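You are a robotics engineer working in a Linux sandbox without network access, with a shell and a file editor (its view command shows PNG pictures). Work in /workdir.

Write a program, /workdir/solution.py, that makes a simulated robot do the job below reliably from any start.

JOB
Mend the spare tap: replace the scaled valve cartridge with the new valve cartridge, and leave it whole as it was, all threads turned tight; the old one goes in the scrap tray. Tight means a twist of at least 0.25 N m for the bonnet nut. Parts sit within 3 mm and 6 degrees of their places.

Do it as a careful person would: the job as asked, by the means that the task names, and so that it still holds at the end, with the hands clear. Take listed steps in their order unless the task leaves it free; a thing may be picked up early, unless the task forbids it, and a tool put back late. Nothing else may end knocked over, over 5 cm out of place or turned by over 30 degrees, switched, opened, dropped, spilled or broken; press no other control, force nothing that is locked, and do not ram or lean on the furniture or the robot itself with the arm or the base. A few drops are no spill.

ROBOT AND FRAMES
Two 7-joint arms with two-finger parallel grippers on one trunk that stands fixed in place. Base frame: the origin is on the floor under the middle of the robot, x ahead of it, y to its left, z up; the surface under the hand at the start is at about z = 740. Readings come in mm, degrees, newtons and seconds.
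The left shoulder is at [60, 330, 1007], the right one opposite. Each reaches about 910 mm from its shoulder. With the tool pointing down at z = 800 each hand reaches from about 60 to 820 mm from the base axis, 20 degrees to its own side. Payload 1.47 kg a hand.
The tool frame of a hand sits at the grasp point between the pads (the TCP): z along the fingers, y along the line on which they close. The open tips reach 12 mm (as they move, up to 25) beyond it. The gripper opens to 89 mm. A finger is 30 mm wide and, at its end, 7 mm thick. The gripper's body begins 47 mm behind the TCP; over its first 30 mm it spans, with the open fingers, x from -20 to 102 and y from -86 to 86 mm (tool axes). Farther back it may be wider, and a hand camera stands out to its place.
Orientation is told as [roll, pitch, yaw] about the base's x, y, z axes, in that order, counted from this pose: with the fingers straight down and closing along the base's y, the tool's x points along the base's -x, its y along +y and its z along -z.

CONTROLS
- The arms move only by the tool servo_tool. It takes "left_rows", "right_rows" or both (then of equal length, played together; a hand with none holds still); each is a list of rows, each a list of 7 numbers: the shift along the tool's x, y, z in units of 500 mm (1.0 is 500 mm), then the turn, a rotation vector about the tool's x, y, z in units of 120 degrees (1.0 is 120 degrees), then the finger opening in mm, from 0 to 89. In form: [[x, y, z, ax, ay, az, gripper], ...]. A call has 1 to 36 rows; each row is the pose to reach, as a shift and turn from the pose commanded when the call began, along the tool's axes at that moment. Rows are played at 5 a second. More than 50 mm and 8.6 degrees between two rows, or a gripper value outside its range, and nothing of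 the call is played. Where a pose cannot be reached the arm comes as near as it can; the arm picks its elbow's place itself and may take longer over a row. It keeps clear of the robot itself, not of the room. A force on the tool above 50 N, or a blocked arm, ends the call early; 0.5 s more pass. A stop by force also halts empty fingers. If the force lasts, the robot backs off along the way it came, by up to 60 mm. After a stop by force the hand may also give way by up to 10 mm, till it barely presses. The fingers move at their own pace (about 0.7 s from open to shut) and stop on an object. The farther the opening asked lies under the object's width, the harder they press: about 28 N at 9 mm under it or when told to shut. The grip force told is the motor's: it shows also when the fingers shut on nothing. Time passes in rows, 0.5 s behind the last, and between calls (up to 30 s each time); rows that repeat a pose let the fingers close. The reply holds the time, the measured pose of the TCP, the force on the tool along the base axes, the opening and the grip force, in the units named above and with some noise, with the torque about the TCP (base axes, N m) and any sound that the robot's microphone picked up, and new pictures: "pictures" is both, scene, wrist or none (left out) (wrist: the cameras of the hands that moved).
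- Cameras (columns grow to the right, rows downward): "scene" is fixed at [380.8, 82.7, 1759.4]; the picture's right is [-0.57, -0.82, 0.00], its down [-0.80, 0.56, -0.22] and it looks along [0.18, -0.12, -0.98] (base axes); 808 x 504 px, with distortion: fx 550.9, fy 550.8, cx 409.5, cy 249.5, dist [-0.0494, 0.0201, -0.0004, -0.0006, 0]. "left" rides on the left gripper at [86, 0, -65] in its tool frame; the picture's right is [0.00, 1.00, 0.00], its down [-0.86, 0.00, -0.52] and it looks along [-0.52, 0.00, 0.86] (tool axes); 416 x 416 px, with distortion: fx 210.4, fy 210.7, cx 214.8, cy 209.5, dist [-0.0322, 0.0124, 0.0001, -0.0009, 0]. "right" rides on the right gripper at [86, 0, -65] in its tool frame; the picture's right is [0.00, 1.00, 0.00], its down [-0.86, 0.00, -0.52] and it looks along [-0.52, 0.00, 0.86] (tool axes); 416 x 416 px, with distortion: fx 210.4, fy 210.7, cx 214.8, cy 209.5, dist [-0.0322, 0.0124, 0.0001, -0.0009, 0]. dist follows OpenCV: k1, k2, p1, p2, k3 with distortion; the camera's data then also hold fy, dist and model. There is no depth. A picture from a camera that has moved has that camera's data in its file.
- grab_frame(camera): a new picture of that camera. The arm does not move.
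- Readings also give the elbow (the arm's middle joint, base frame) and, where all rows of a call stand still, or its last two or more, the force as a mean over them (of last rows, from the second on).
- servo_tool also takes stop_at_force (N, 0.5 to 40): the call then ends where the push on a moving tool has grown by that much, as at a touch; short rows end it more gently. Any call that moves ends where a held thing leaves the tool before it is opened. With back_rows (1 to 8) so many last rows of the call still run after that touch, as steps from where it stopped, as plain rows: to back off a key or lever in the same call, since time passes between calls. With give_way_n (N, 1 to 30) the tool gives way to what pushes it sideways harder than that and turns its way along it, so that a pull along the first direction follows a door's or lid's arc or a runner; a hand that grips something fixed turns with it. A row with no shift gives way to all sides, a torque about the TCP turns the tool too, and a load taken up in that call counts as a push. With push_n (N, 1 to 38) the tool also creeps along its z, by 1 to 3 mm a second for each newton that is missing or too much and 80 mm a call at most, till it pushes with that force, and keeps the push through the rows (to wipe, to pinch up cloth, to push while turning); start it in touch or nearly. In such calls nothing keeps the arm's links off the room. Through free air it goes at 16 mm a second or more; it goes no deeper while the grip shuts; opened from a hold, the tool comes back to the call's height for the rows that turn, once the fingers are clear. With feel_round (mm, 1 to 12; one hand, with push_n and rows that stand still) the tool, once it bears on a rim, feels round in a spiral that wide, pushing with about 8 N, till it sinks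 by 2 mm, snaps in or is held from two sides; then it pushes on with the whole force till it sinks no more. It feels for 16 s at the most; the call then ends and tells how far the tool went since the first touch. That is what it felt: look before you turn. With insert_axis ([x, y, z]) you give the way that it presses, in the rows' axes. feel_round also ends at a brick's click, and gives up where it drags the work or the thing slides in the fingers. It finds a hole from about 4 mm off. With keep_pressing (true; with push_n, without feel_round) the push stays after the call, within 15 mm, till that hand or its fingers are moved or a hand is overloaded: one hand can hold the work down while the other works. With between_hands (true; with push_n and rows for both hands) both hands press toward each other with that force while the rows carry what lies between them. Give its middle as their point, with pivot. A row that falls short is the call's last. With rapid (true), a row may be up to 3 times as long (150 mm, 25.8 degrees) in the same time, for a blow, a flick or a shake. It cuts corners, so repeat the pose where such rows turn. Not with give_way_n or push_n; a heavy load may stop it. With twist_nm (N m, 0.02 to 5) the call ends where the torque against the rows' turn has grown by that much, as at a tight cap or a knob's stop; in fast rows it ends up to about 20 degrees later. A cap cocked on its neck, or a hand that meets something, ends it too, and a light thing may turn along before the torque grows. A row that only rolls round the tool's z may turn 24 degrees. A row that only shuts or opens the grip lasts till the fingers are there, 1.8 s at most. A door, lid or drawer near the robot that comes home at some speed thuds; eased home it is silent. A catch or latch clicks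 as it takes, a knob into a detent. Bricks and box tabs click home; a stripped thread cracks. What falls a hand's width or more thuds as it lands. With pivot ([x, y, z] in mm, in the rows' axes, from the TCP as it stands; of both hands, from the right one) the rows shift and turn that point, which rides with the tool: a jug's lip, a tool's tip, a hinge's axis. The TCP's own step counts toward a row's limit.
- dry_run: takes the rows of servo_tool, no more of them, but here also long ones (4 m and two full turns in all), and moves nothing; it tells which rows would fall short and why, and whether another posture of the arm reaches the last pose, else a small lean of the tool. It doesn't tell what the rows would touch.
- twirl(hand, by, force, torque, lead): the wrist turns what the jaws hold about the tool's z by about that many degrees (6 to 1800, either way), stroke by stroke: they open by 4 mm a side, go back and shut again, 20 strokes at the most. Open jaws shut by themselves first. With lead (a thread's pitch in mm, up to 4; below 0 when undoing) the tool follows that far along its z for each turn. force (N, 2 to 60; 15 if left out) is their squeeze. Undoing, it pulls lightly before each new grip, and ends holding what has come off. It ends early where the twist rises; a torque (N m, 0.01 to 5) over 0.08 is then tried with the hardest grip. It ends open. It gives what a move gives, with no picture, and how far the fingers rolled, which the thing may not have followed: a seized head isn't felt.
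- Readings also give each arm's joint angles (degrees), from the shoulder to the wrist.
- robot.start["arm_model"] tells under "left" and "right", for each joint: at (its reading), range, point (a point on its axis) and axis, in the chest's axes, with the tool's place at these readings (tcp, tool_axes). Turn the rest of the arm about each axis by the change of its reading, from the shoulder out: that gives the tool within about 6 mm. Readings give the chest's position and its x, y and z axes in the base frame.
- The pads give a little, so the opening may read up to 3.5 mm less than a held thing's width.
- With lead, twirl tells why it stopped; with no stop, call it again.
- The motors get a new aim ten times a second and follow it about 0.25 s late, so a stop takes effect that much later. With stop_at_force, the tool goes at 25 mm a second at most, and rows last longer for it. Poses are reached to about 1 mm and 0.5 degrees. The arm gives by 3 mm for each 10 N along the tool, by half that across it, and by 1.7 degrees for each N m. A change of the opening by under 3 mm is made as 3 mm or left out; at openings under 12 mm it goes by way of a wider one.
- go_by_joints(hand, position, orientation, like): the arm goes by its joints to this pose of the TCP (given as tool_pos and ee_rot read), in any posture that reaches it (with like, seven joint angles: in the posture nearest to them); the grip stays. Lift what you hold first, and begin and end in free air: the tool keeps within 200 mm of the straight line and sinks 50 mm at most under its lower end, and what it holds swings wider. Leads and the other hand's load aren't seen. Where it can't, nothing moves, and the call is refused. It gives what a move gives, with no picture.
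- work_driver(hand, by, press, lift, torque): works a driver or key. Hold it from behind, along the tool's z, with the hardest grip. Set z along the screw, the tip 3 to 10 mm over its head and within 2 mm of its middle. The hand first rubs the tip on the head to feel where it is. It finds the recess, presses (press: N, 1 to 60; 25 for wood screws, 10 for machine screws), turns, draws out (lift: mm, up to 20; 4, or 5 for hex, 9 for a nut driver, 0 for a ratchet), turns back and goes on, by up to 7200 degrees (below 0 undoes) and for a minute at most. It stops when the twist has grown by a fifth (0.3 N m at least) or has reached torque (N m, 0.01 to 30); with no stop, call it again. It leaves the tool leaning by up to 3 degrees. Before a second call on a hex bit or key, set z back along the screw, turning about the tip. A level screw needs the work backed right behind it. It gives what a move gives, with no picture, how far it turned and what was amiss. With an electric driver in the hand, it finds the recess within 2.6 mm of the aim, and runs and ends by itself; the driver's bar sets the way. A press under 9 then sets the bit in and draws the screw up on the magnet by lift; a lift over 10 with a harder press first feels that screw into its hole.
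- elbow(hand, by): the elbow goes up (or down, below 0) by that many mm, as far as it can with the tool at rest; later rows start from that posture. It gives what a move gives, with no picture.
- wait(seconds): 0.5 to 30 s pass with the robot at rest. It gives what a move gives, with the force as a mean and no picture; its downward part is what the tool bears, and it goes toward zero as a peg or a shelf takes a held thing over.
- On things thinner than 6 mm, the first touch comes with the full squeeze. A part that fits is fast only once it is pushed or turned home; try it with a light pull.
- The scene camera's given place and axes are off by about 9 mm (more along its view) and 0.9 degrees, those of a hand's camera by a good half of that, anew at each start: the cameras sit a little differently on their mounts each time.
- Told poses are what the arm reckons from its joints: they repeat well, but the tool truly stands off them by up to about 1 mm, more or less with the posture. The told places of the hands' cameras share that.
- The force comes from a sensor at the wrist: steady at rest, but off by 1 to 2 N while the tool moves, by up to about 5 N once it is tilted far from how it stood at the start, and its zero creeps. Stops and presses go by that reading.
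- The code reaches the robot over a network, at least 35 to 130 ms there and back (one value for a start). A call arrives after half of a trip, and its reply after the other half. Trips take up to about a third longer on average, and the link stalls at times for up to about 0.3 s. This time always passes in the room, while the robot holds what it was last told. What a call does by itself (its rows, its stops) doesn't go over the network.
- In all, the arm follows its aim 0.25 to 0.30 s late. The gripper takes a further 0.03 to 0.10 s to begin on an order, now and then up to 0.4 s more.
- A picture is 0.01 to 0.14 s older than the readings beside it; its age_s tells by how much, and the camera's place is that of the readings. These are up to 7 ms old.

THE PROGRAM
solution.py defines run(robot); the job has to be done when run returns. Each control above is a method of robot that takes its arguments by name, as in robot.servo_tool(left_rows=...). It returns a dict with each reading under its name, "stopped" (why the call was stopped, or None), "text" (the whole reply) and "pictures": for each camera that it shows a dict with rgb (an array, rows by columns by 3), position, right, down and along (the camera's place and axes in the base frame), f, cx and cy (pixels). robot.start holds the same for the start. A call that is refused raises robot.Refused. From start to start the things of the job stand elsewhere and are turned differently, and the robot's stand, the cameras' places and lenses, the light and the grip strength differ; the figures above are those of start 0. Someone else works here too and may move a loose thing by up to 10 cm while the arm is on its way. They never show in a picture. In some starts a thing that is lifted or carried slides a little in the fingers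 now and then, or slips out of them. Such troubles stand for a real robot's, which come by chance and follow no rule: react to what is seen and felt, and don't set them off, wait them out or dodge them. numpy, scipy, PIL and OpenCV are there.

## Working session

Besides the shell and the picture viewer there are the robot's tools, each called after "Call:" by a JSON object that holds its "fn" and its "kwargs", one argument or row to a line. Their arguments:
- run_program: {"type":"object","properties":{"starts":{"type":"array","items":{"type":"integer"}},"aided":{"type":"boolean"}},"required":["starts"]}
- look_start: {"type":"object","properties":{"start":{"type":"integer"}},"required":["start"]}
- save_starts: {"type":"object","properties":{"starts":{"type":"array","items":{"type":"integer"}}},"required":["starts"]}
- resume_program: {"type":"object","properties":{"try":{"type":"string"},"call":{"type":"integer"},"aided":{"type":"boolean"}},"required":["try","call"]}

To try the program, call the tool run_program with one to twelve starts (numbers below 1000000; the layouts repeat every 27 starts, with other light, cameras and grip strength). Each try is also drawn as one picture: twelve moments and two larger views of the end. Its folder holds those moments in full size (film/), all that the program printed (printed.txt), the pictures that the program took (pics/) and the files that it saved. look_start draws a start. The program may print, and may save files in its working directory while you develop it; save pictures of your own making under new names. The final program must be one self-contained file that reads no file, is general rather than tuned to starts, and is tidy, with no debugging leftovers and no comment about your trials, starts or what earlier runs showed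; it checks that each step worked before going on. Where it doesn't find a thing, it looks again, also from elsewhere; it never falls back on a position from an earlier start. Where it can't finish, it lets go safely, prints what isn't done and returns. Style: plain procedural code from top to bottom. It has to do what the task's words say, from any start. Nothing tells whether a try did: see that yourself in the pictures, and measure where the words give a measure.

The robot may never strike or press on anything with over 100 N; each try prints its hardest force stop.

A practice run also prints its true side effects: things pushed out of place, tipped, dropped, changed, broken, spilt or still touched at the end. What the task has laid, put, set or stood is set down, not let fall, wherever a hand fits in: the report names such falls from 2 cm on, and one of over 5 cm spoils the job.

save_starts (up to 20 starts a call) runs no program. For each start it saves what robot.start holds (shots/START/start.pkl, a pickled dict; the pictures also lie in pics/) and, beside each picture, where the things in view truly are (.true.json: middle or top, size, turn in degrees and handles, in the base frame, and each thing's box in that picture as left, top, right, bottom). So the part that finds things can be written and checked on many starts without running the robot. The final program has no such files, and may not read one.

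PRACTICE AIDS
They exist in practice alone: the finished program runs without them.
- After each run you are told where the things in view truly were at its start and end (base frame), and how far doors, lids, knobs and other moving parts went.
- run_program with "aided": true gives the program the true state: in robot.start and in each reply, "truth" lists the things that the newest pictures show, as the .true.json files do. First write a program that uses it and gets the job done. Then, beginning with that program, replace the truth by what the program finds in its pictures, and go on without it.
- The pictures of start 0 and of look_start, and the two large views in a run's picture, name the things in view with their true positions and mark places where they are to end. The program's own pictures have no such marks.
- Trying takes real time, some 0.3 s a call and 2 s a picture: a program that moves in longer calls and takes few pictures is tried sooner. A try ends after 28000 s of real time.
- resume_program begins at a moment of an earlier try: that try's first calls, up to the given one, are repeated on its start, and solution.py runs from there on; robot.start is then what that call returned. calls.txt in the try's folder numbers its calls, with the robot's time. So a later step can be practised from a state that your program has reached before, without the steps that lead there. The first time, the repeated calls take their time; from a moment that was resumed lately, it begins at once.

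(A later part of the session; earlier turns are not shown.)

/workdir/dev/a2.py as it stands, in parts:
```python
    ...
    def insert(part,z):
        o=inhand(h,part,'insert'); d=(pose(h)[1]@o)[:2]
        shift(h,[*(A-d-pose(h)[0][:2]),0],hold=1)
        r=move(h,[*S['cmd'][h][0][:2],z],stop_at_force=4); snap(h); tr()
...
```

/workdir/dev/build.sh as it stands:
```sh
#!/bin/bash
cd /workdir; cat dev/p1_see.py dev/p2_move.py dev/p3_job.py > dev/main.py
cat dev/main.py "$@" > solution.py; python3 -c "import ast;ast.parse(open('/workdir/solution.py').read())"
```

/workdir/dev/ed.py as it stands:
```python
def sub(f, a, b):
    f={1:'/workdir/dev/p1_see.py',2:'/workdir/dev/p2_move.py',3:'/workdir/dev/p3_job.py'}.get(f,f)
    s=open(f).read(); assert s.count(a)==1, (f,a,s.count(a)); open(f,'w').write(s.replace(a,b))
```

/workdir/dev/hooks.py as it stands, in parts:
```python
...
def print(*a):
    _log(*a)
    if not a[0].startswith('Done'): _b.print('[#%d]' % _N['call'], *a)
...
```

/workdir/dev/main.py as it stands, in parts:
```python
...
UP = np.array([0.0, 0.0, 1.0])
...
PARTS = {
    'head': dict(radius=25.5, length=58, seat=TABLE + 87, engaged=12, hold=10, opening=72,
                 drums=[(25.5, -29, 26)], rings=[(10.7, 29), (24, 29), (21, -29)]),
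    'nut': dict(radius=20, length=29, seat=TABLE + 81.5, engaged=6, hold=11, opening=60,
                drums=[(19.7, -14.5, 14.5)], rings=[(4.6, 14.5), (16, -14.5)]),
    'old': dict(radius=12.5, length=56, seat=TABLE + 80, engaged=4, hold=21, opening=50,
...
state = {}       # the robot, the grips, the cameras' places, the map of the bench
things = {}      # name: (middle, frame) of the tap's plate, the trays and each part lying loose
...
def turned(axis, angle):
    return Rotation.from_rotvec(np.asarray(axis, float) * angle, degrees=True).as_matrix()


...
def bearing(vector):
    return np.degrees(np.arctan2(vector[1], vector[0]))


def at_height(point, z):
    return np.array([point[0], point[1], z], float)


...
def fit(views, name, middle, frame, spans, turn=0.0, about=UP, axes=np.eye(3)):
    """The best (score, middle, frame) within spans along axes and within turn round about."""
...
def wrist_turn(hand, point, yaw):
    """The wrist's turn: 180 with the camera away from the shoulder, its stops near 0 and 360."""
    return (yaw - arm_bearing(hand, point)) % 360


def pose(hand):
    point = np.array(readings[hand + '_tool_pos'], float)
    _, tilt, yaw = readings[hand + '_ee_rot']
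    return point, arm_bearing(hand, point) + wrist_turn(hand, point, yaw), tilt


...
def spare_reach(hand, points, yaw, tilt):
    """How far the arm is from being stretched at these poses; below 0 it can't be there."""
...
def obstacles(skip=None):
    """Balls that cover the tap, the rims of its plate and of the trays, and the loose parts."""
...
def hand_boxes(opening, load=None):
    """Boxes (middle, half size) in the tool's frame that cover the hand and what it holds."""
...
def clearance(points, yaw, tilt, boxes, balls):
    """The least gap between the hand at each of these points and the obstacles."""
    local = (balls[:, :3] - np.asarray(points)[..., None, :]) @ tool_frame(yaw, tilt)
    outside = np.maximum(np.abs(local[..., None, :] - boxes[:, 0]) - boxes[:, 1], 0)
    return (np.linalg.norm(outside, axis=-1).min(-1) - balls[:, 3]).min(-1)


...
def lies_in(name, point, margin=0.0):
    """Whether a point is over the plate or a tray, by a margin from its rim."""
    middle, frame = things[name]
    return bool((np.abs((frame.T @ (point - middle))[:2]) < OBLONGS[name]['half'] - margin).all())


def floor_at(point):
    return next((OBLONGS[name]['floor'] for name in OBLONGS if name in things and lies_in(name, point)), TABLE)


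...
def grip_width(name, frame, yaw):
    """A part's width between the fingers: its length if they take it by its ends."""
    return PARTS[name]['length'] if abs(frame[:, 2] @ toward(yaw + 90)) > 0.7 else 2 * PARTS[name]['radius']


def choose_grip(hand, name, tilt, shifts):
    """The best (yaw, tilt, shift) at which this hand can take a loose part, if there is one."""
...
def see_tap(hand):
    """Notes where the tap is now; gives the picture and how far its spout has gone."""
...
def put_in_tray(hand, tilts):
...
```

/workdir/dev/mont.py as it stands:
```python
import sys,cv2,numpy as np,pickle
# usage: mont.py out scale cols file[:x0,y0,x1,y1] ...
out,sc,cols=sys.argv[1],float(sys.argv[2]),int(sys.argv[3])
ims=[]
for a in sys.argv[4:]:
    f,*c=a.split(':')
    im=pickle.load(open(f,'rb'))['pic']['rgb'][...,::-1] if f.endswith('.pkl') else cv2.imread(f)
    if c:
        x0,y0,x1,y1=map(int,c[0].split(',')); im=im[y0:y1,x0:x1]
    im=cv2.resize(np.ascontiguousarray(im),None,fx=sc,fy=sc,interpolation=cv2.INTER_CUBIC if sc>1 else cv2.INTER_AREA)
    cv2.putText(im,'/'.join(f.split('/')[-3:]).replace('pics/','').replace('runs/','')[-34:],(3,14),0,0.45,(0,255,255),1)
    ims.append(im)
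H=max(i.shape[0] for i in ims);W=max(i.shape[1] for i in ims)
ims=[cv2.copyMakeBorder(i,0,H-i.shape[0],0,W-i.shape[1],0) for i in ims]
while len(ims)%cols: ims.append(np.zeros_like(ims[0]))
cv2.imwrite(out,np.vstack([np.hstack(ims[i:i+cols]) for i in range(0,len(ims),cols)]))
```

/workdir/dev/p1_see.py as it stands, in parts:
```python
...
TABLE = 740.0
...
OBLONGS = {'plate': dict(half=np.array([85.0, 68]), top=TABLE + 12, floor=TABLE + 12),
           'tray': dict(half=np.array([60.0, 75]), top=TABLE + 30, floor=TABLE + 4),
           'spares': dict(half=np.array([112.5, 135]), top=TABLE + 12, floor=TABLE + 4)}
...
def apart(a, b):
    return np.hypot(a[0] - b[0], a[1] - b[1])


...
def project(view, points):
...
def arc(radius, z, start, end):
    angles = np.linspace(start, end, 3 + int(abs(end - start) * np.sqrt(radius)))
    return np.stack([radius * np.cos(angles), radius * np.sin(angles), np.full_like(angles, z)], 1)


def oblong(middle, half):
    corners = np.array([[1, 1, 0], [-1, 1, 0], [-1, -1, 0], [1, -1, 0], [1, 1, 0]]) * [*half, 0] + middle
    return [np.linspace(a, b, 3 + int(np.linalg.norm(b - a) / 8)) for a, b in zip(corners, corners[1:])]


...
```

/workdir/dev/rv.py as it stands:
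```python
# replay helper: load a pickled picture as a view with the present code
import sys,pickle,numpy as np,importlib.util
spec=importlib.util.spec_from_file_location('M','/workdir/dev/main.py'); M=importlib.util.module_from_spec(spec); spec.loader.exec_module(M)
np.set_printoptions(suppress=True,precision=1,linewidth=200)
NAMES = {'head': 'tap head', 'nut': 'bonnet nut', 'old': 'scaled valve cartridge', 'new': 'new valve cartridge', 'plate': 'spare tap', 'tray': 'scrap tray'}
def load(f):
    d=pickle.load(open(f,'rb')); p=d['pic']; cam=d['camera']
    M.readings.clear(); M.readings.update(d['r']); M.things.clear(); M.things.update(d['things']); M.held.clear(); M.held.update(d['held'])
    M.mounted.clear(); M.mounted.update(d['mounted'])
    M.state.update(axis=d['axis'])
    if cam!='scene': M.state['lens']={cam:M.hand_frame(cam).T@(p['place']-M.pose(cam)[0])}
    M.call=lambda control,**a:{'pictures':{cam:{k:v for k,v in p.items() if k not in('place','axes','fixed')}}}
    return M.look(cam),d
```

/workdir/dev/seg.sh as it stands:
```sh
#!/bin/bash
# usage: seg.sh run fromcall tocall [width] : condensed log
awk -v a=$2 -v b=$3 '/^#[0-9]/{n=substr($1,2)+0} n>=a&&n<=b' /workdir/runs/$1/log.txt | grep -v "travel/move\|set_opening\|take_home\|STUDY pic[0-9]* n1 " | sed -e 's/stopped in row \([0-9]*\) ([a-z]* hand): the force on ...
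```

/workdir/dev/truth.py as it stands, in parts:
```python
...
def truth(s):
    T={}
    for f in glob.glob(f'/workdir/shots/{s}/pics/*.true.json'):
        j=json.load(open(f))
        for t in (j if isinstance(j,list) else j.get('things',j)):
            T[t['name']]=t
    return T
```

```bash
cd /workdir; dev/seg.sh 020_start16 278 370 140 | grep -v "pick/move\|lower/nudge" | head -40; python3 dev/mont.py view/m.png 0.9 3 runs/020_start14/067*.pkl runs/020_start14/068*.pkl runs/020_start16/051*.pkl runs/020_start16/055*.pkl runs/020_start16/110*.pkl runs/020_start17/047*.pkl
```

```text
#278 t505 r leave_tap/nudge 642.8 44.8 900.7 | -0.1 0.4 -94.3 |F 0.1 -0.4 -1.0 |w 39.1 27.7  
DROP nut at [614.5  57.  900.5]
#279 t507 r leave_tap/move 585.8 69.7 900.1 | 0.0 -0.2 -94.8 |F 0.3 -0.3 0.2 |w 0.0 22.6  
Setback the bonnet nut slipped out of the fingers
   STUDY pic51 n2 nut 1.04 [563.5 116.5 760. ] up 0.0 head -138 err [ 0.5  2.5 -2. ] tt 151 yaw 165.0
   STUDY pic55 n2 nut 1.31 [560.7 114.2 754.5] up 1.0 head 0 err [-2.3  0.2 -7.5] tt 151 yaw 165.0
   FIT pic56 fetch/locate/measure_trays tray 1.39 [665.4 198.8 770. ] up 1.0 head 82 err [ 4.4 -7.2 15. ] tt 0 yaw -98.0
   STUDY pic55 n2 nut 1.31 [560.7 114.3 754.5] up 1.0 head 0 err [-2.3  0.3 -7.5] tt 151 yaw 165.0
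   FIT pic57 fetch/pick/recheck nut 1.36 [561.1 107.2 754.5] up 1.0 head 0 err [-1.9 -6.8 -7.5] tt 151 yaw 165.0
   FIT pic58 fetch/pick/recheck nut 1.44 [567.  110.3 754.5] up 1.0 head 0 err [ 4.  -3.7 -7.5] tt 151 yaw 165.0
   FIT pic59 bwr/pick/recheck nut 1.31 [561.6 106.6 754.5] up 1.0 head 0 err [-1.4 -7.4 -7.5] tt 151 yaw 165.0
   FIT pic60 bwr/pick/recheck nut 1.45 [566.8 110.4 754.5] up 1.0 head 0 err [ 3.8 -3.6 -7.5] tt 151 yaw 165.0
   FIT pic61 bwr/pick/recheck nut 1.30 [561.6 106.4 754.5] up 1.0 head 0 err [-1.4 -7.6 -7.5] tt 151 yaw 165.0
   FIT pic62 bwr/pick/recheck nut 1.10 [567.8  96.4 754.5] up 1.0 head 0 err [  4.8 -17.6  -7.5] tt 151 yaw 165.0
#347 t639 r bwr/pick/nudge 567.4 97.8 810.6 | 0.0 -0.8 -66.4 |F 0.2 0.0 -0.7 |w 39.9 27.7  
#353 t650 r park/set_down/nudge 476.0 -10.5 834.0 | -0.1 -0.1 -66.3 |F 0.3 -0.2 0.3 |w 55.1 0.1  
   FIT pic63 park/set_down/recheck nut 1.27 [479.1 -13.5 754.7] up 1.0 head 24 err [ 0.1 -3.5  0.7] tt 180 yaw 169.0
   FIT pic64 fetch/pick/recheck nut 1.31 [478.4 -13.2 754.7] up 1.0 head 24 err [-0.6 -3.2  0.7] tt 180 yaw 169.0
   FIT pic65 fetch/pick/recheck nut 1.30 [479.2 -12.  754.7] up 1.0 head 24 err [ 0.2 -2.   0.7] tt 180 yaw 169.0
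#364 t664 r fetch/pick/nudge 478.6 -12.4 811.9 | -0.3 0.0 -95.1 |F 0.4 0.1 -0.8 |w 39.5 27.7  
#369 t673 r park/set_down/nudge 460.6 -19.1 832.2 | 0.4 -0.1 -95.1 |F 0.4 -0.1 0.2 |w 54.0 0.1  
   FIT pic66 park/set_down/recheck nut 1.32 [459.4 -21.  754.7] up 1.0 head 42 
RECOVERED nut in 187 s
```

View /workdir/view/m.png

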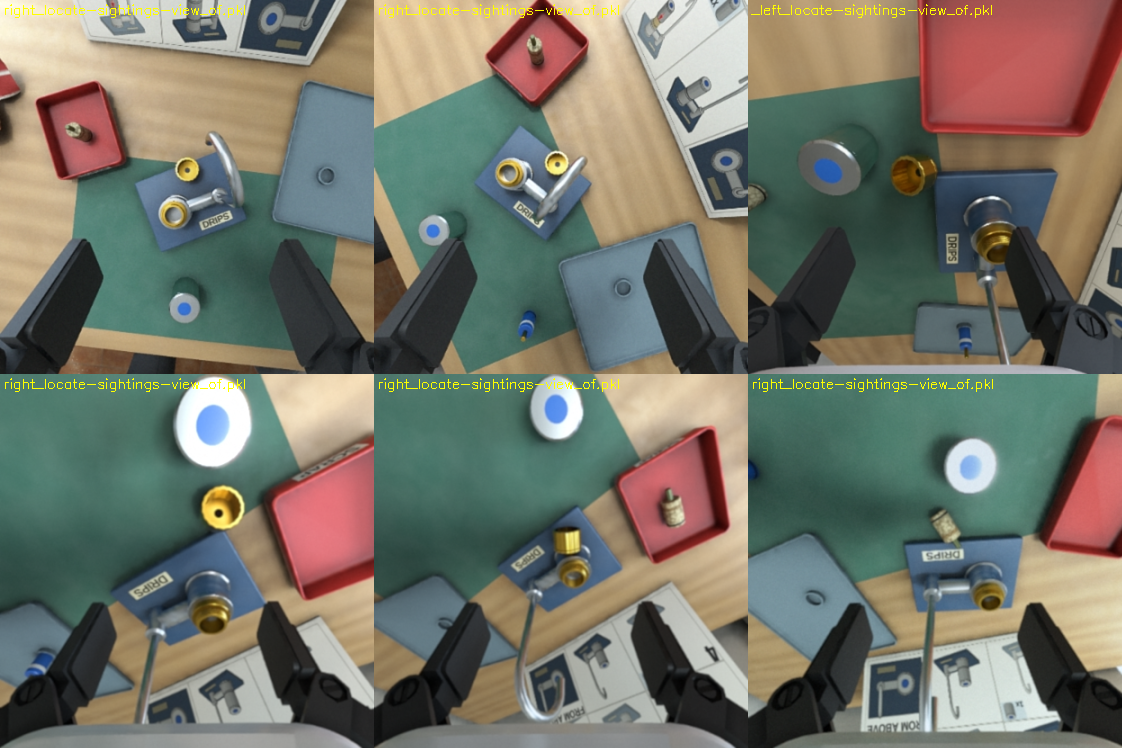

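```bash
cd /workdir; cat > dev/t5.py <<'E'
import glob,sys,time,re; sys.path.insert(0,'dev')
from rv import *
res={}
for d in sorted(glob.glob('runs/020_*')):
    for l in open(d+'/log.txt'):
        m=re.match(r'\s+FIT pic(\d+) \S*recheck (nut|head) .* truth tilt (\d+)',l)
        if not m or 60<int(m[3])<120: continue
        f=glob.glob(d+'/%03d_*.pkl'%int(m[1]))[0]; v,D=load(f); name=m[2]
        c=D['things'][name][0]
        a=M.fit([v],name,c,np.eye(3),[8,8,0])[0]; b=M.fit([v],name,c,M.turned([0,1,0],180),[8,8,0])[0]
        res.setdefault((name,int(m[3])>90),[]).append((round(a-b,2),round(max(a,b),2),d[-2:]+':'+m[1]))
for k,v in res.items(): v.sort(); print(k,len(v),v[:5],v[-5:])
E
python3 dev/t5.py
```

```text
('head', False) 42 [(0.0, 0.12, '17:13'), (0.64, 1.13, '16:40'), (0.65, 1.14, '16:42'), (0.66, 1.17, '15:129'), (0.66, 1.17, '15:91')] [(1.17, 1.71, '16:15'), (1.18, 1.71, '16:148'), (1.28, 1.73, '15:90'), (1.29, 1.77, '15:32'), (1.29, 1.8, '16:39')]
('nut', False) 43 [(0.16, 1.45, '16:10'), (0.16, 1.47, '17:89'), (0.17, 1.47, '17:25'), (0.17, 1.47, '17:27'), (0.17, 1.48, '17:9')] [(0.23, 1.86, '17:98'), (0.24, 1.33, '14:22'), (0.24, 1.45, '15:48'), (0.24, 1.45, '15:95'), (0.27, 1.87, '15:46')]
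('nut', True) 9 [(-0.17, 1.47, '16:65'), (-0.13, 1.4, '16:63'), (-0.11, 1.42, '16:64'), (-0.07, 1.37, '16:61'), (-0.06, 1.37, '16:59')] [(-0.06, 1.37, '16:59'), (-0.06, 1.43, '16:57'), (-0.05, 1.17, '16:62'), (-0.05, 1.49, '16:58'), (-0.05, 1.51, '16:60')]
```

```bash
cd /workdir; cat dev/truth.py | head -20; cat > dev/t6.py <<'E'
import glob,sys,time,re,collections; sys.path.insert(0,'dev')
from rv import *
from truth import truth
rng=np.random.default_rng(0); UP=M.UP
C=collections.Counter(); bad=[]
gp0=M.grip_point
def gp(name,yaw,tilt,shift):
    p=gp0(name,yaw,abs(tilt),shift); return p
for n in range(260):
    s=n%27; T=truth(s); t=T['spare tap']; R=M.turned(UP,t['yaw'])
    A=M.at_height(t['centre'],752)+R@[-30.3,-6.3,0]
    M.things.clear(); M.things['plate']=(A+R@M.PLATE_MIDDLE,R); M.state.update(axis=-M.PLATE_MIDDLE,missed=[])
    sc=T.get('scrap tray') or T['scrap']; M.things['tray']=(M.at_height(sc.get('centre',sc.get('top')),770),M.turned(UP,sc['yaw']))
    name=rng.choice(['head','nut','new']); P=M.PARTS[name]
    while True:
        p=A+R@[rng.uniform(-90,150),rng.uniform(-100,110),0]
        lying=rng.random()<(0.9 if name=='new' else .5)
        F=M.turned(UP,rng.uniform(0,360))@M.turned([0,1,0],90) if lying else np.eye(3)
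        p=M.at_height(p,M.floor_at(p)+(P['radius'] if lying else P['length']/2))
        B=M.obstacles(); L=(B[:,:3]-p)@F
        d=np.hypot(np.maximum(np.hypot(L[:,0],L[:,1])-P['radius'],0),np.maximum(abs(L[:,2])-P['length']/2,0))-B[:,3]
        if d.min()>-0.1: break
    M.things[name]=(p,F); M.grip_point=gp
    got=None
    for tilt in (0,30,45,-30.01,-45,60,-60):
        for hand in ('right','left'):
            import types
            if tilt<0:
                # ordinary grip with a backward lean
                ok=False
                for yaw in (np.arange(0,360,15) if not lying else M.bearing(F[:,2])+np.array([0,90,180,270])):
                    for sh in (0,9,-9):
                        way=gp(name,yaw,tilt,sh)+np.outer([0,15,35,65],UP)
                        if M.clearance(way,yaw,tilt,M.hand_boxes(M.grip_width(name,F,yaw)+15),M.obstacles(name)).min()>0 and M.spare_reach(hand,way,yaw,tilt).min()>0 and 25<M.wrist_turn(hand,p,yaw)<335: ok=True
            else: ok=M.choose_grip(hand,name,tilt,(0,9,-9))
            if ok and got is None: got=tilt
        if got is not None: break
    on=M.lies_in('plate',p)
    C[on,got]+=1
    if got is None: bad.append((name,'L' if lying else 'S',tuple(np.round((R.T@(p-A))[:2]).astype(int).tolist())))
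print(sorted(C.items(),key=str)); print([(str(a),b,c) for a,b,c in bad])
E
time python3 dev/t6.py
```

```text
import json,glob
def truth(s):
    T={}
    for f in glob.glob(f'/workdir/shots/{s}/pics/*.true.json'):
        j=json.load(open(f))
        for t in (j if isinstance(j,list) else j.get('things',j)):
            T[t['name']]=t
    return T
[((False, -30.01), 2), ((False, -45), 1), ((False, -60), 1), ((False, 0), 102), ((False, 30), 9), ((False, 45), 7), ((False, 60), 1), ((False, None), 26), ((True, -30.01), 13), ((True, -45), 5), ((True, -60), 2), ((True, 0), 22), ((True, 30), 21), ((True, 45), 5), ((True, 60), 1), ((True, None), 42)]
[('nut', 'L', (-82, 53)), ('head', 'S', (2, 109)), ('nut', 'S', (75, 37)), ('head', 'L', (149, 99)), ('head', 'S', (10, 54)), ('nut', 'L', (16, 96)), ('head', 'S', (43, 70)), ('nut', 'L', (71, 50)), ('head', 'L', (32, 66)), ('nut', 'L', (141, 68)), ('head', 'L', (-47, 57)), ('new', 'L', (-12, 108)), ('new', 'L', (111, 63)), ('head', 'S', (51, 54)), ('new', 'L', (45, 97)), ('new', 'L', (31, 71)), ('nut', 'L', (120, 98)), ('new', 'L', (110, 37)), ('new', 'L', (26, 110)), ('nut', 'L', (69, 39)), ('head', 'L', (69, 57)), ('nut', 'L', (11, 102)), ('new', 'L', (48, 67)), ('head', 'S', (36, 101)), ('head', 'S', (22, 53)), ('head', 'L', (11, 107)), ('nut', 'S', (15, 109)), ('head', 'S', (18, 68)), ('nut', 'S', (80, 43)), ('nut', 'L', (-48, -19)), ('head', 'S', (79, 43)), ('head', 'S', (35, 56)), ('head', 'L', (35, 56)), ('new', 'L', (-21, 61)), ('nut', 'S', (3, 59)), ('nut', 'L', (75, 62)), ('new', 'S', (-7, 45)), ('nut', 'L', (79, 72)), ('nut', 'L', (-89, 9)), ('new', 'L', (32, 104)), ('head', 'L', (67, 103)), ('nut', 'L', (63, 99)), ('nut', 'S', (58, 70)), ('new', 'L', (-77, -95)), ('head', 'S', (75, 41)), ('new', 'L', (35, 101)), ('nut',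 'L', (-31, 51)), ('nut', 'L', (-79, 63)), ('nut', 'S', (-24, 53)), ('head', 'S', (97, 54)), ('new', 'L', (114, -10)), ('head', 'S', (1, 107)), ('nut', 'L', (41, 68)), ('head', 'S', (60, 99)), ('new', 'L', (29, 72)), ('nut', 'L', (136, 77)), ('nut', 'L', (8, 92)), ('nut', 'L', (-37, 38)), ('new', 'L', (99, 41)), ('head', 'S', (-11, 60)), ('nut', 'L', (-43, 42)), ('head', 'L', (-22, 64)), ('head', 'L', (111, 52)), ('head', 'S', (36, 49)), ('head', 'S', (115, 42)), ('nut', 'S', (-31, 42)), ('nut', 'L', (-80, 81)), ('nut', 'L', (93, -86))]
real	0m31.479s
user	0m31.248s
sys	0m0.126s
```

```bash
cd /workdir; cat > dev/t7.py <<'E'
import glob,sys,time,re,collections; sys.path.insert(0,'dev')
from rv import *
res=collections.defaultdict(list)
for d in sorted(glob.glob('runs/01[89]_*')+glob.glob('runs/020_*')):
    fs=sorted(glob.glob(d+'/*see_tap.pkl'))[:8]+sorted(glob.glob(d+'/*put_in_tray.pkl'))[:2]+sorted(glob.glob(d+'/*measure_trays*.pkl'))[:5]
    for f in fs:
        v,D=load(f)
        for name in (['plate'] if 'see_tap' in f else ['tray'] if 'put_in' in f else ['tray','spares']):
            t=D['truth'].get(NAMES.get(name,'spares tray'))
            if not t: continue
            R=M.turned(M.UP,t['yaw']); c=M.at_height(t['centre'],M.OBLONGS[name]['top'])
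            if name=='plate': c=c+R@[-0.3,-1.3,0]
            if 'measure' in f and np.linalg.norm(M.project(v,c)-[210,180])>60: continue
            s,m,F=M.fit([v],name,c,R,[20,20,0],5)
            key=name+(' over' if name=='plate' and M.apart(M.pose(D['camera'])[0],c)<60 else ' meas' if 'measure' in f else '')
            res[key].append([s,*(R.T@(m-c))[:2],np.linalg.norm(m-c),M.bearing(F[:,0])-t['yaw']])
np.set_printoptions(precision=2)
for k,v in res.items(): v=np.array(v); print(k,len(v),'mean',v.mean(0),'sd',v.std(0),'min score %.2f max err %.1f'%(v[:,0].min(),v[:,3].max()))
E
python3 dev/t7.py; cd dev; cp p1_see.py p1_old.py; python3 - <<'E'
from ed import sub
sub(1,"""        label = oblong([30, -47.5, 0], [31.5, 8.5]) if name == 'plate' else []
        return oblong(np.zeros(3), OBLONGS[name]['half']), label
""","""        border, marks = [], oblong([30, -47.5, 0], [31.5, 8.5]) if name == 'plate' else []
        for line in oblong(np.zeros(3), OBLONGS[name]['half']):
            side_shows = (eye - line.mean(0)) @ line.mean(0) > 0
            border.append(line - side_shows * (OBLONGS[name]['top'] - TABLE) * UP)
        return border, marks
""")
sub(1,"""            (border if name == 'head' and radius < 12 else marks).append(arc(radius, z, 0, 2 * np.pi))
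""","""            (border if name == 'head' and radius < 12 else marks).append(arc(radius, z, 0, 2 * np.pi))
    if name == 'nut' and np.hypot(eye[0], eye[1]) < -0.45 * eye[2]:
        marks.append(arc(4.6, 12, 0, 2 * np.pi))
""")
E
cd ..; dev/build.sh dev/hooks.py; python3 dev/t7.py;  python3 dev/t5.py
```

```text
plate 62 mean [1.41 1.04 0.04 1.69 0.24] sd [0.13 1.27 1.23 1.16 0.67] min score 1.14 max err 5.5
plate over 60 mean [ 1.67  1.9  -1.34  2.54 -0.16] sd [0.07 1.05 0.8  0.83 0.47] min score 1.48 max err 4.4
tray 14 mean [ 1.28 -0.17 -3.    4.71 -0.3 ] sd [0.14 3.71 1.61 1.79 0.71] min score 1.04 max err 7.1
spares meas 2 mean [ 1.57  0.43  1.5   3.99 -0.09] sd [0.03 2.82 2.43 0.61 0.86] min score 1.53 max err 4.6
tray meas 3 mean [ 1.48  4.93  4.95  6.99 -0.44] sd [0.07 1.02 0.65 1.18 0.35] min score 1.39 max err 8.7
plate 62 mean [ 1.41  3.22  0.39  3.62 -0.1 ] sd [0.13 1.58 1.54 1.51 0.84] min score 1.17 max err 6.4
plate over 60 mean [ 1.68  3.07 -1.28  3.44 -0.41] sd [0.07 1.06 0.79 1.01 0.52] min score 1.47 max err 5.9
tray 14 mean [ 1.29 -0.31 -3.68  5.26 -0.21] sd [0.13 4.   1.57 2.11 0.82] min score 1.07 max err 9.9
spares meas 2 mean [ 1.57  0.43  1.5   3.99 -0.09] sd [0.03 2.82 2.43 0.61 0.86] min score 1.53 max err 4.6
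tray meas 3 mean [ 1.46  0.69  1.39  5.25 -0.19] sd [0.09 5.11 0.65 1.19 0.15] min score 1.33 max err 6.9
('head', False) 42 [(0.0, 0.12, '17:13'), (0.64, 1.13, '16:40'), (0.65, 1.14, '16:42'), (0.66, 1.17, '15:129'), (0.66, 1.17, '15:91')] [(1.17, 1.71, '16:15'), (1.18, 1.71, '16:148'), (1.28, 1.73, '15:90'), (1.29, 1.77, '15:32'), (1.29, 1.8, '16:39')]
('nut', False) 43 [(0.16, 1.45, '16:10'), (0.16, 1.47, '17:89'), (0.17, 1.47, '17:25'), (0.17, 1.47, '17:27'), (0.17, 1.48, '17:9')] [(0.23, 1.87, '16:118'), (0.24, 1.33, '14:22'), (0.24, 1.45, '15:48'), (0.24, 1.45, '15:95'), (0.26, 1.87, '15:46')]
('nut', True) 9 [(-0.17, 1.47, '16:65'), (-0.13, 1.4, '16:63'), (-0.11, 1.42, '16:64'), (-0.07, 1.37, '16:61'), (-0.06, 1.37, '16:59')] [(-0.06, 1.37, '16:59'), (-0.06, 1.43, '16:57'), (-0.05, 1.17, '16:62'), (-0.05, 1.49, '16:58'), (-0.05, 1.51, '16:60')]
```

```bash
cd /workdir; ls dev runs | head -100; wc -l dev/p*.py; cat dev/p1_see.py
```

```text
dev:
a1.py
a2.py
build.sh
cam.py
e1.py
e10.py
e11.py
e12.py
e2.py
e3.py
e4.py
e5.py
e6.py
e7.py
e8.py
e9.py
ed.py
g1.py
g2.py
g3.py
g4.py
g5.py
hf.py
hooks.py
hooks_cycle.py
hooks_drop.py
lib.py
main.py
mont.py
p1_old.py
p1_see.py
p2_move.py
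p3_job.py
rv.py
sc.py
seg.sh
show.sh
st.py
t1.py
t2.py
t3.py
t4.py
t5.py
t6.py
t7.py
truth.py

runs:
003_start0
004_start0
005_start0
006_start0
007_start0
008_start0
009_start0
010_start0
011_start0
012_start0
013_start0
014_start0
015_start1
015_start2
015_start3
016_start1
016_start2
017_start0
017_start11
017_start2
018_start1
018_start3
018_start4
018_start5
018_start6
018_start7
018_start8
018_start9
019_start10
019_start11
019_start12
019_start13
020_start14
020_start15
020_start16
020_start17
  251 dev/p1_old.py
  256 dev/p1_see.py
  410 dev/p2_move.py
  525 dev/p3_job.py
 1442 total
"""Mend the spare tap: head off, nut off, old cartridge to scrap, new cartridge, nut and head on.

Lengths are in mm, angles in degrees, places in the base frame. A hand's pose is
(point, yaw, tilt); with a positive tilt the fingers lean toward the camera's side.
A thing's pose is (middle, frame); a part's frame has its z toward the part's top.
"""
import itertools

import cv2
import numpy as np
from scipy.spatial.transform import Rotation

TABLE = 740.0
UP = np.array([0.0, 0.0, 1.0])
CAMERA_PLACE = np.array([86.3, 0.0, -64.8])
CAMERA_AXES = np.array([[0, 1, 0], [-0.856, 0, -0.517], [-0.517, 0, 0.856]]).T

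# The middle of the tap's plate, from the tap's axis: x runs toward the spout.
PLATE_MIDDLE = np.array([30.0, 5.0, 0.0])
# half: half of the length and width; top: height of the rim; floor: height of what bears things.
OBLONGS = {'plate': dict(half=np.array([85.0, 68]), top=TABLE + 12, floor=TABLE + 12),
           'tray': dict(half=np.array([60.0, 75]), top=TABLE + 30, floor=TABLE + 4),
           'spares': dict(half=np.array([112.5, 135]), top=TABLE + 12, floor=TABLE + 4)}

# seat: height of the part's middle in the tap; hold: how far above its middle it is gripped;
# drums: (radius, from, to) along its axis; rings: (radius, height) of circles on its ends.
# engaged: how near to its seat it goes without force.
PARTS = {
    'head': dict(radius=25.5, length=58, seat=TABLE + 87, engaged=12, hold=10, opening=72,
                 drums=[(25.5, -29, 26)], rings=[(10.7, 29), (24, 29), (21, -29)]),
    'nut': dict(radius=20, length=29, seat=TABLE + 81.5, engaged=6, hold=11, opening=60,
                drums=[(19.7, -14.5, 14.5)], rings=[(4.6, 14.5), (16, -14.5)]),
    'old': dict(radius=12.5, length=56, seat=TABLE + 80, engaged=4, hold=21, opening=50,
                drums=[(12.3, -28, 11), (3.6, 18, 28)], rings=[]),
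    'new': dict(radius=12.5, length=56, seat=TABLE + 80, engaged=4, hold=21, opening=50,
                drums=[(12.3, -28, 11), (3.6, 18, 28)], rings=[]),
}
# Colours as (log red/green, log blue/green).
COLOURS = {'head': (-0.4, 0.5), 'nut': (0.24, -0.96), 'old': (0.06, -0.21), 'new': (-0.57, 0.55),
           'plate': (-0.25, 0.24), 'tray': (0.82, -0.04), 'spares': (-0.16, 0.06),
           'mat': (-0.36, -0.11), 'wood': (0.16, -0.28)}
LABELS = {'head': 'tap head', 'nut': 'bonnet nut', 'old': 'old cartridge', 'new': 'new cartridge',
          'plate': 'tap', 'tray': 'scrap tray'}
# The least score of a fit that counts as seeing the thing, and the score that leaves no doubt.
SEEN = {'head': 0.5, 'nut': 0.95, 'old': 0.65, 'new': 1.0, 'plate': 1.0, 'tray': 1.1, 'spares': 1.0, 'pads': 0.65}
SURE = 1.15

SHOULDERS = {'left': np.array([60.0, 330, 1007]), 'right': np.array([60.0, -330, 1007])}
HOMES = {'left': (np.array([550.0, 450, 1090]), -60), 'right': (np.array([550.0, -450, 1090]), 60)}
OTHER = {'left': 'right', 'right': 'left'}
BENCH = np.array([620.0, -80, TABLE])
HOVER = TABLE + 160
STAND_OFF = (-40, -115)
FINGER_TIP = 25
SLACK = 15
PITCH = 1.5
TIGHT = 0.38

readings = {}    # the robot's latest readings
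state = {}       # the robot, the grips, the cameras' places, the map of the bench
things = {}      # name: (middle, frame) of the tap's plate, the trays and each part lying loose
held = {}        # hand: (name, offset and frame in the tool's frame, width)
mounted = set()  # the parts that are on the tap
fallen = set()   # the parts that have fallen and have not been set down since
missing = {}     # name: where it was last known to be


class Setback(Exception):
    """Something went wrong that another attempt may mend."""


class Failure(Exception):
    """The job can't be finished."""


# ---------------------------------------------------------------- geometry

def turned(axis, angle):
    return Rotation.from_rotvec(np.asarray(axis, float) * angle, degrees=True).as_matrix()


def tool_frame(yaw, tilt=0.0, roll=0.0):
    return Rotation.from_euler('xyz', [roll, tilt, yaw], degrees=True).as_matrix() @ np.diag([-1.0, 1, -1])


def toward(angle):
    return np.array([np.cos(np.radians(angle)), np.sin(np.radians(angle)), 0.0])


def bearing(vector):
    return np.degrees(np.arctan2(vector[1], vector[0]))


def at_height(point, z):
    return np.array([point[0], point[1], z], float)


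def apart(a, b):
    return np.hypot(a[0] - b[0], a[1] - b[1])


def steps(span, step):
    count = int(np.ceil(span / step - 1e-6))
    return np.arange(-count, count + 1) * step


def lattice(*ticks):
    return np.stack(np.meshgrid(*ticks, indexing='ij'), -1).astype(float)


# ---------------------------------------------------------------- pictures

def prepare(picture, place, axes, fixed=False):
    """A picture with its camera's pose, its colours and its edge tensors at two blurs."""
    logs = np.log(picture['rgb'].astype(np.float32) + 12)
    slopes = {}
    for blur in (0.7, 2.0):
        soft = cv2.GaussianBlur(logs, (0, 0), blur) * (blur + 0.7) / 8
        dx, dy = cv2.Sobel(soft, -1, 1, 0), cv2.Sobel(soft, -1, 0, 1)
        slopes[blur] = np.dstack([(dx * dx).sum(2), (dx * dy).sum(2), (dy * dy).sum(2)])
    logs = cv2.GaussianBlur(logs, (0, 0), 1.0)
    return dict(picture, place=np.asarray(place, float), axes=axes, fixed=fixed, logs=logs, slopes=slopes,
                tint=logs[..., [0, 2]] - logs[..., 1:2], likeness={}, unhidden=np.ones(logs.shape[:2], np.float32))


def project(view, points):
    local = ((points - view['place']) @ view['axes']).astype(np.float32)
    depth = np.maximum(local[..., 2], 1)
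    x, y = local[..., 0] / depth, local[..., 1] / depth
    k1, k2, p1, p2, k3 = map(float, view.get('dist', np.zeros(5)))
    r2 = np.minimum(x * x + y * y, 3)
    bend = 1 + r2 * (k1 + r2 * (k2 + r2 * k3))
    column = (x * bend + 2 * p1 * x * y + p2 * (r2 + 2 * x * x)) * view['f'] + view['cx']
    row = (y * bend + p1 * (r2 + 2 * y * y) + 2 * p2 * x * y) * view.get('fy', view['f']) + view['cy']
    return np.stack([column, row], -1).astype(np.float32)


def sample(image, pixels):
    return cv2.remap(image, pixels.astype(np.float32), None, cv2.INTER_LINEAR)


def likeness(view, name):
    """How near each pixel is to a thing's colour, from 0 to 1."""
    if name not in view['likeness']:
        gap = np.linalg.norm(view['tint'] - np.float32(COLOURS[name]), axis=2)
        view['likeness'][name] = np.clip(1.2 - gap / (0.5 if name in ('head', 'nut', 'new') else 0.3), 0, 1)
    return view['likeness'][name]


def arc(radius, z, start, end):
    angles = np.linspace(start, end, 3 + int(abs(end - start) * np.sqrt(radius)))
    return np.stack([radius * np.cos(angles), radius * np.sin(angles), np.full_like(angles, z)], 1)


def oblong(middle, half):
    corners = np.array([[1, 1, 0], [-1, 1, 0], [-1, -1, 0], [1, -1, 0], [1, 1, 0]]) * [*half, 0] + middle
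    return [np.linspace(a, b, 3 + int(np.linalg.norm(b - a) / 8)) for a, b in zip(corners, corners[1:])]


def outline(name, eye):
    """A thing's edges as seen from eye, in its own frame: those that bound its colour, and others."""
    if name in OBLONGS:
        border, marks = [], oblong([30, -47.5, 0], [31.5, 8.5]) if name == 'plate' else []
        for line in oblong(np.zeros(3), OBLONGS[name]['half']):
            side_shows = (eye - line.mean(0)) @ line.mean(0) > 0
            border.append(line - side_shows * (OBLONGS[name]['top'] - TABLE) * UP)
        return border, marks
    if name == 'pads':
        return [], [line for y in (-44.5, 44.5) for line in (np.linspace([-15, y, 9], [-15, y, -15], 12),
                                                             np.linspace([-13, y, 11], [11, y, 11], 12))]
    part, facing = PARTS[name], np.arctan2(eye[1], eye[0])
    border, marks = [], []
    for radius, low, high in part['drums']:
        lines = border if name != 'head' and not border else marks
        half = np.arccos(min(1.0, radius / max(np.hypot(eye[0], eye[1]), 1e-6)))
        for z, seen in ((low, eye[2] < low), (high, eye[2] > high)):
            near, far = arc(radius, z, facing - half, facing + half), arc(radius, z, facing + half, facing + 2 * np.pi - half)
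            if seen:
                lines.append(far)
            if half > 0 and (radius > 5 or z > low):
                (marks if seen else lines).append(near)
        if half > 0:
            for side in (facing - half, facing + half):
                lines.append(np.linspace(arc(radius, low, side, side)[0], arc(radius, high, side, side)[0],
                                         2 + int((high - low) / 4)))
    for radius, z in part['rings']:
        if eye[2] / z > 1.5:
            (border if name == 'head' and radius < 12 else marks).append(arc(radius, z, 0, 2 * np.pi))
    if name == 'nut' and np.hypot(eye[0], eye[1]) < -0.45 * eye[2]:
        marks.append(arc(4.6, 12, 0, 2 * np.pi))
    return border, marks


def shown_mean(values, weight):
    """The mean over the points that show, scaled down if they are few."""
    return (values * weight).sum(1) / np.maximum(weight.sum(1), 0.6 * weight.shape[1])


def rate(view, name, middles, frame, blur):
    """How well a thing at each of these places suits the picture's edges and colours, from 0 to 2."""
    anchor = middles.mean(0)
    border, marks = outline(name, frame.T @ (view['place'] - anchor))
    starts, ends = (np.concatenate([line[cut] for line in border + marks]) @ frame.T
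                    for cut in (np.s_[:-1], np.s_[1:]))
    along = project(view, anchor + ends) - project(view, anchor + starts)
    tx, ty = (along / (np.linalg.norm(along, axis=1, keepdims=True) + 1e-6)).T
    pixels = project(view, middles[:, None] + (starts + ends) / 2)
    xx, xy, yy = np.moveaxis(sample(view['slopes'][blur], pixels), 2, 0)
    across = np.abs(xx * ty * ty - 2 * xy * tx * ty + yy * tx * tx)
    edge = np.maximum(np.sqrt(across) - np.sqrt(np.abs(xx + yy - across)), 0)
    weight = sample(view['unhidden'], pixels) if name in OBLONGS else np.ones_like(edge)
    score = shown_mean(edge / (edge + 0.06), weight)
    count = sum(len(line) - 1 for line in border)
    if count:
        rim, normal = pixels[:, :count], np.stack([-ty, tx], 1)[:count]
        outward = np.sign(((rim[0] - rim[0].mean(0)) * normal).sum(1, keepdims=True)) * normal
        outward *= (3.5 if name in PARTS else 8) * view['f'] / np.linalg.norm(view['place'] - anchor)
        like = likeness(view, name)
        score += shown_mean(sample(like, rim - outward) - sample(like, rim + outward), weight[:, :count])
    if name == 'new':
        stem = project(view, middles[:, None] + np.outer([19, 22, 25], frame[:, 2]))
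        score += 0.25 * sample(likeness(view, 'nut'), stem).mean(1)
    return score


def fit(views, name, middle, frame, spans, turn=0.0, about=UP, axes=np.eye(3)):
    """The best (score, middle, frame) within spans along axes and within turn round about."""
    step = 2.5 * np.linalg.norm(views[0]['place'] - middle) / views[0]['f']
    swing = np.degrees(step / (22 if name in PARTS else 75))
    for blur in (2.0, 2.0, 0.7, 0.7, 0.7):
        middles = middle + lattice(*(steps(span, step) for span in spans)).reshape(-1, 3) @ axes.T
        frames = [turned(about, angle) @ frame for angle in steps(turn, swing)]
        scores = np.mean([[rate(view, name, middles, each, blur) for each in frames] for view in views], 0)
        which, where = np.unravel_index(scores.argmax(), scores.shape)
        middle, frame = middles[where], frames[which]
        spans, turn = np.minimum(spans, step), min(turn, swing)
        step, swing = step / 2, swing / 2
    return float(scores.max()), middle, frame


def peaks(values, points, count, gap):
    """The points of the highest values, at least gap apart."""
    values, found = values.copy(), []
    while len(found) < count and values.max() > 0:
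        found.append(points[np.unravel_index(values.argmax(), values.shape)])
        values[np.linalg.norm(points - found[-1], axis=-1) < gap] = 0
    return found


def patches(view, name, around, span, count):
    """Where a thing's colour shows within span of around, if its middle is at that height."""
    size = PARTS[name]['radius'] / 2 if name in PARTS else 40
    points = lattice(steps(span, 4), steps(span, 4), [0])[:, :, 0] + around
    like = sample(likeness(view, name), project(view, points + UP * (29 if name == 'head' else 0)))
    like = cv2.GaussianBlur(like, (0, 0), size / 4) - cv2.GaussianBlur(like, (0, 0), size * 0.6)
    return peaks(like - 0.03, points, count, size * 3)
```

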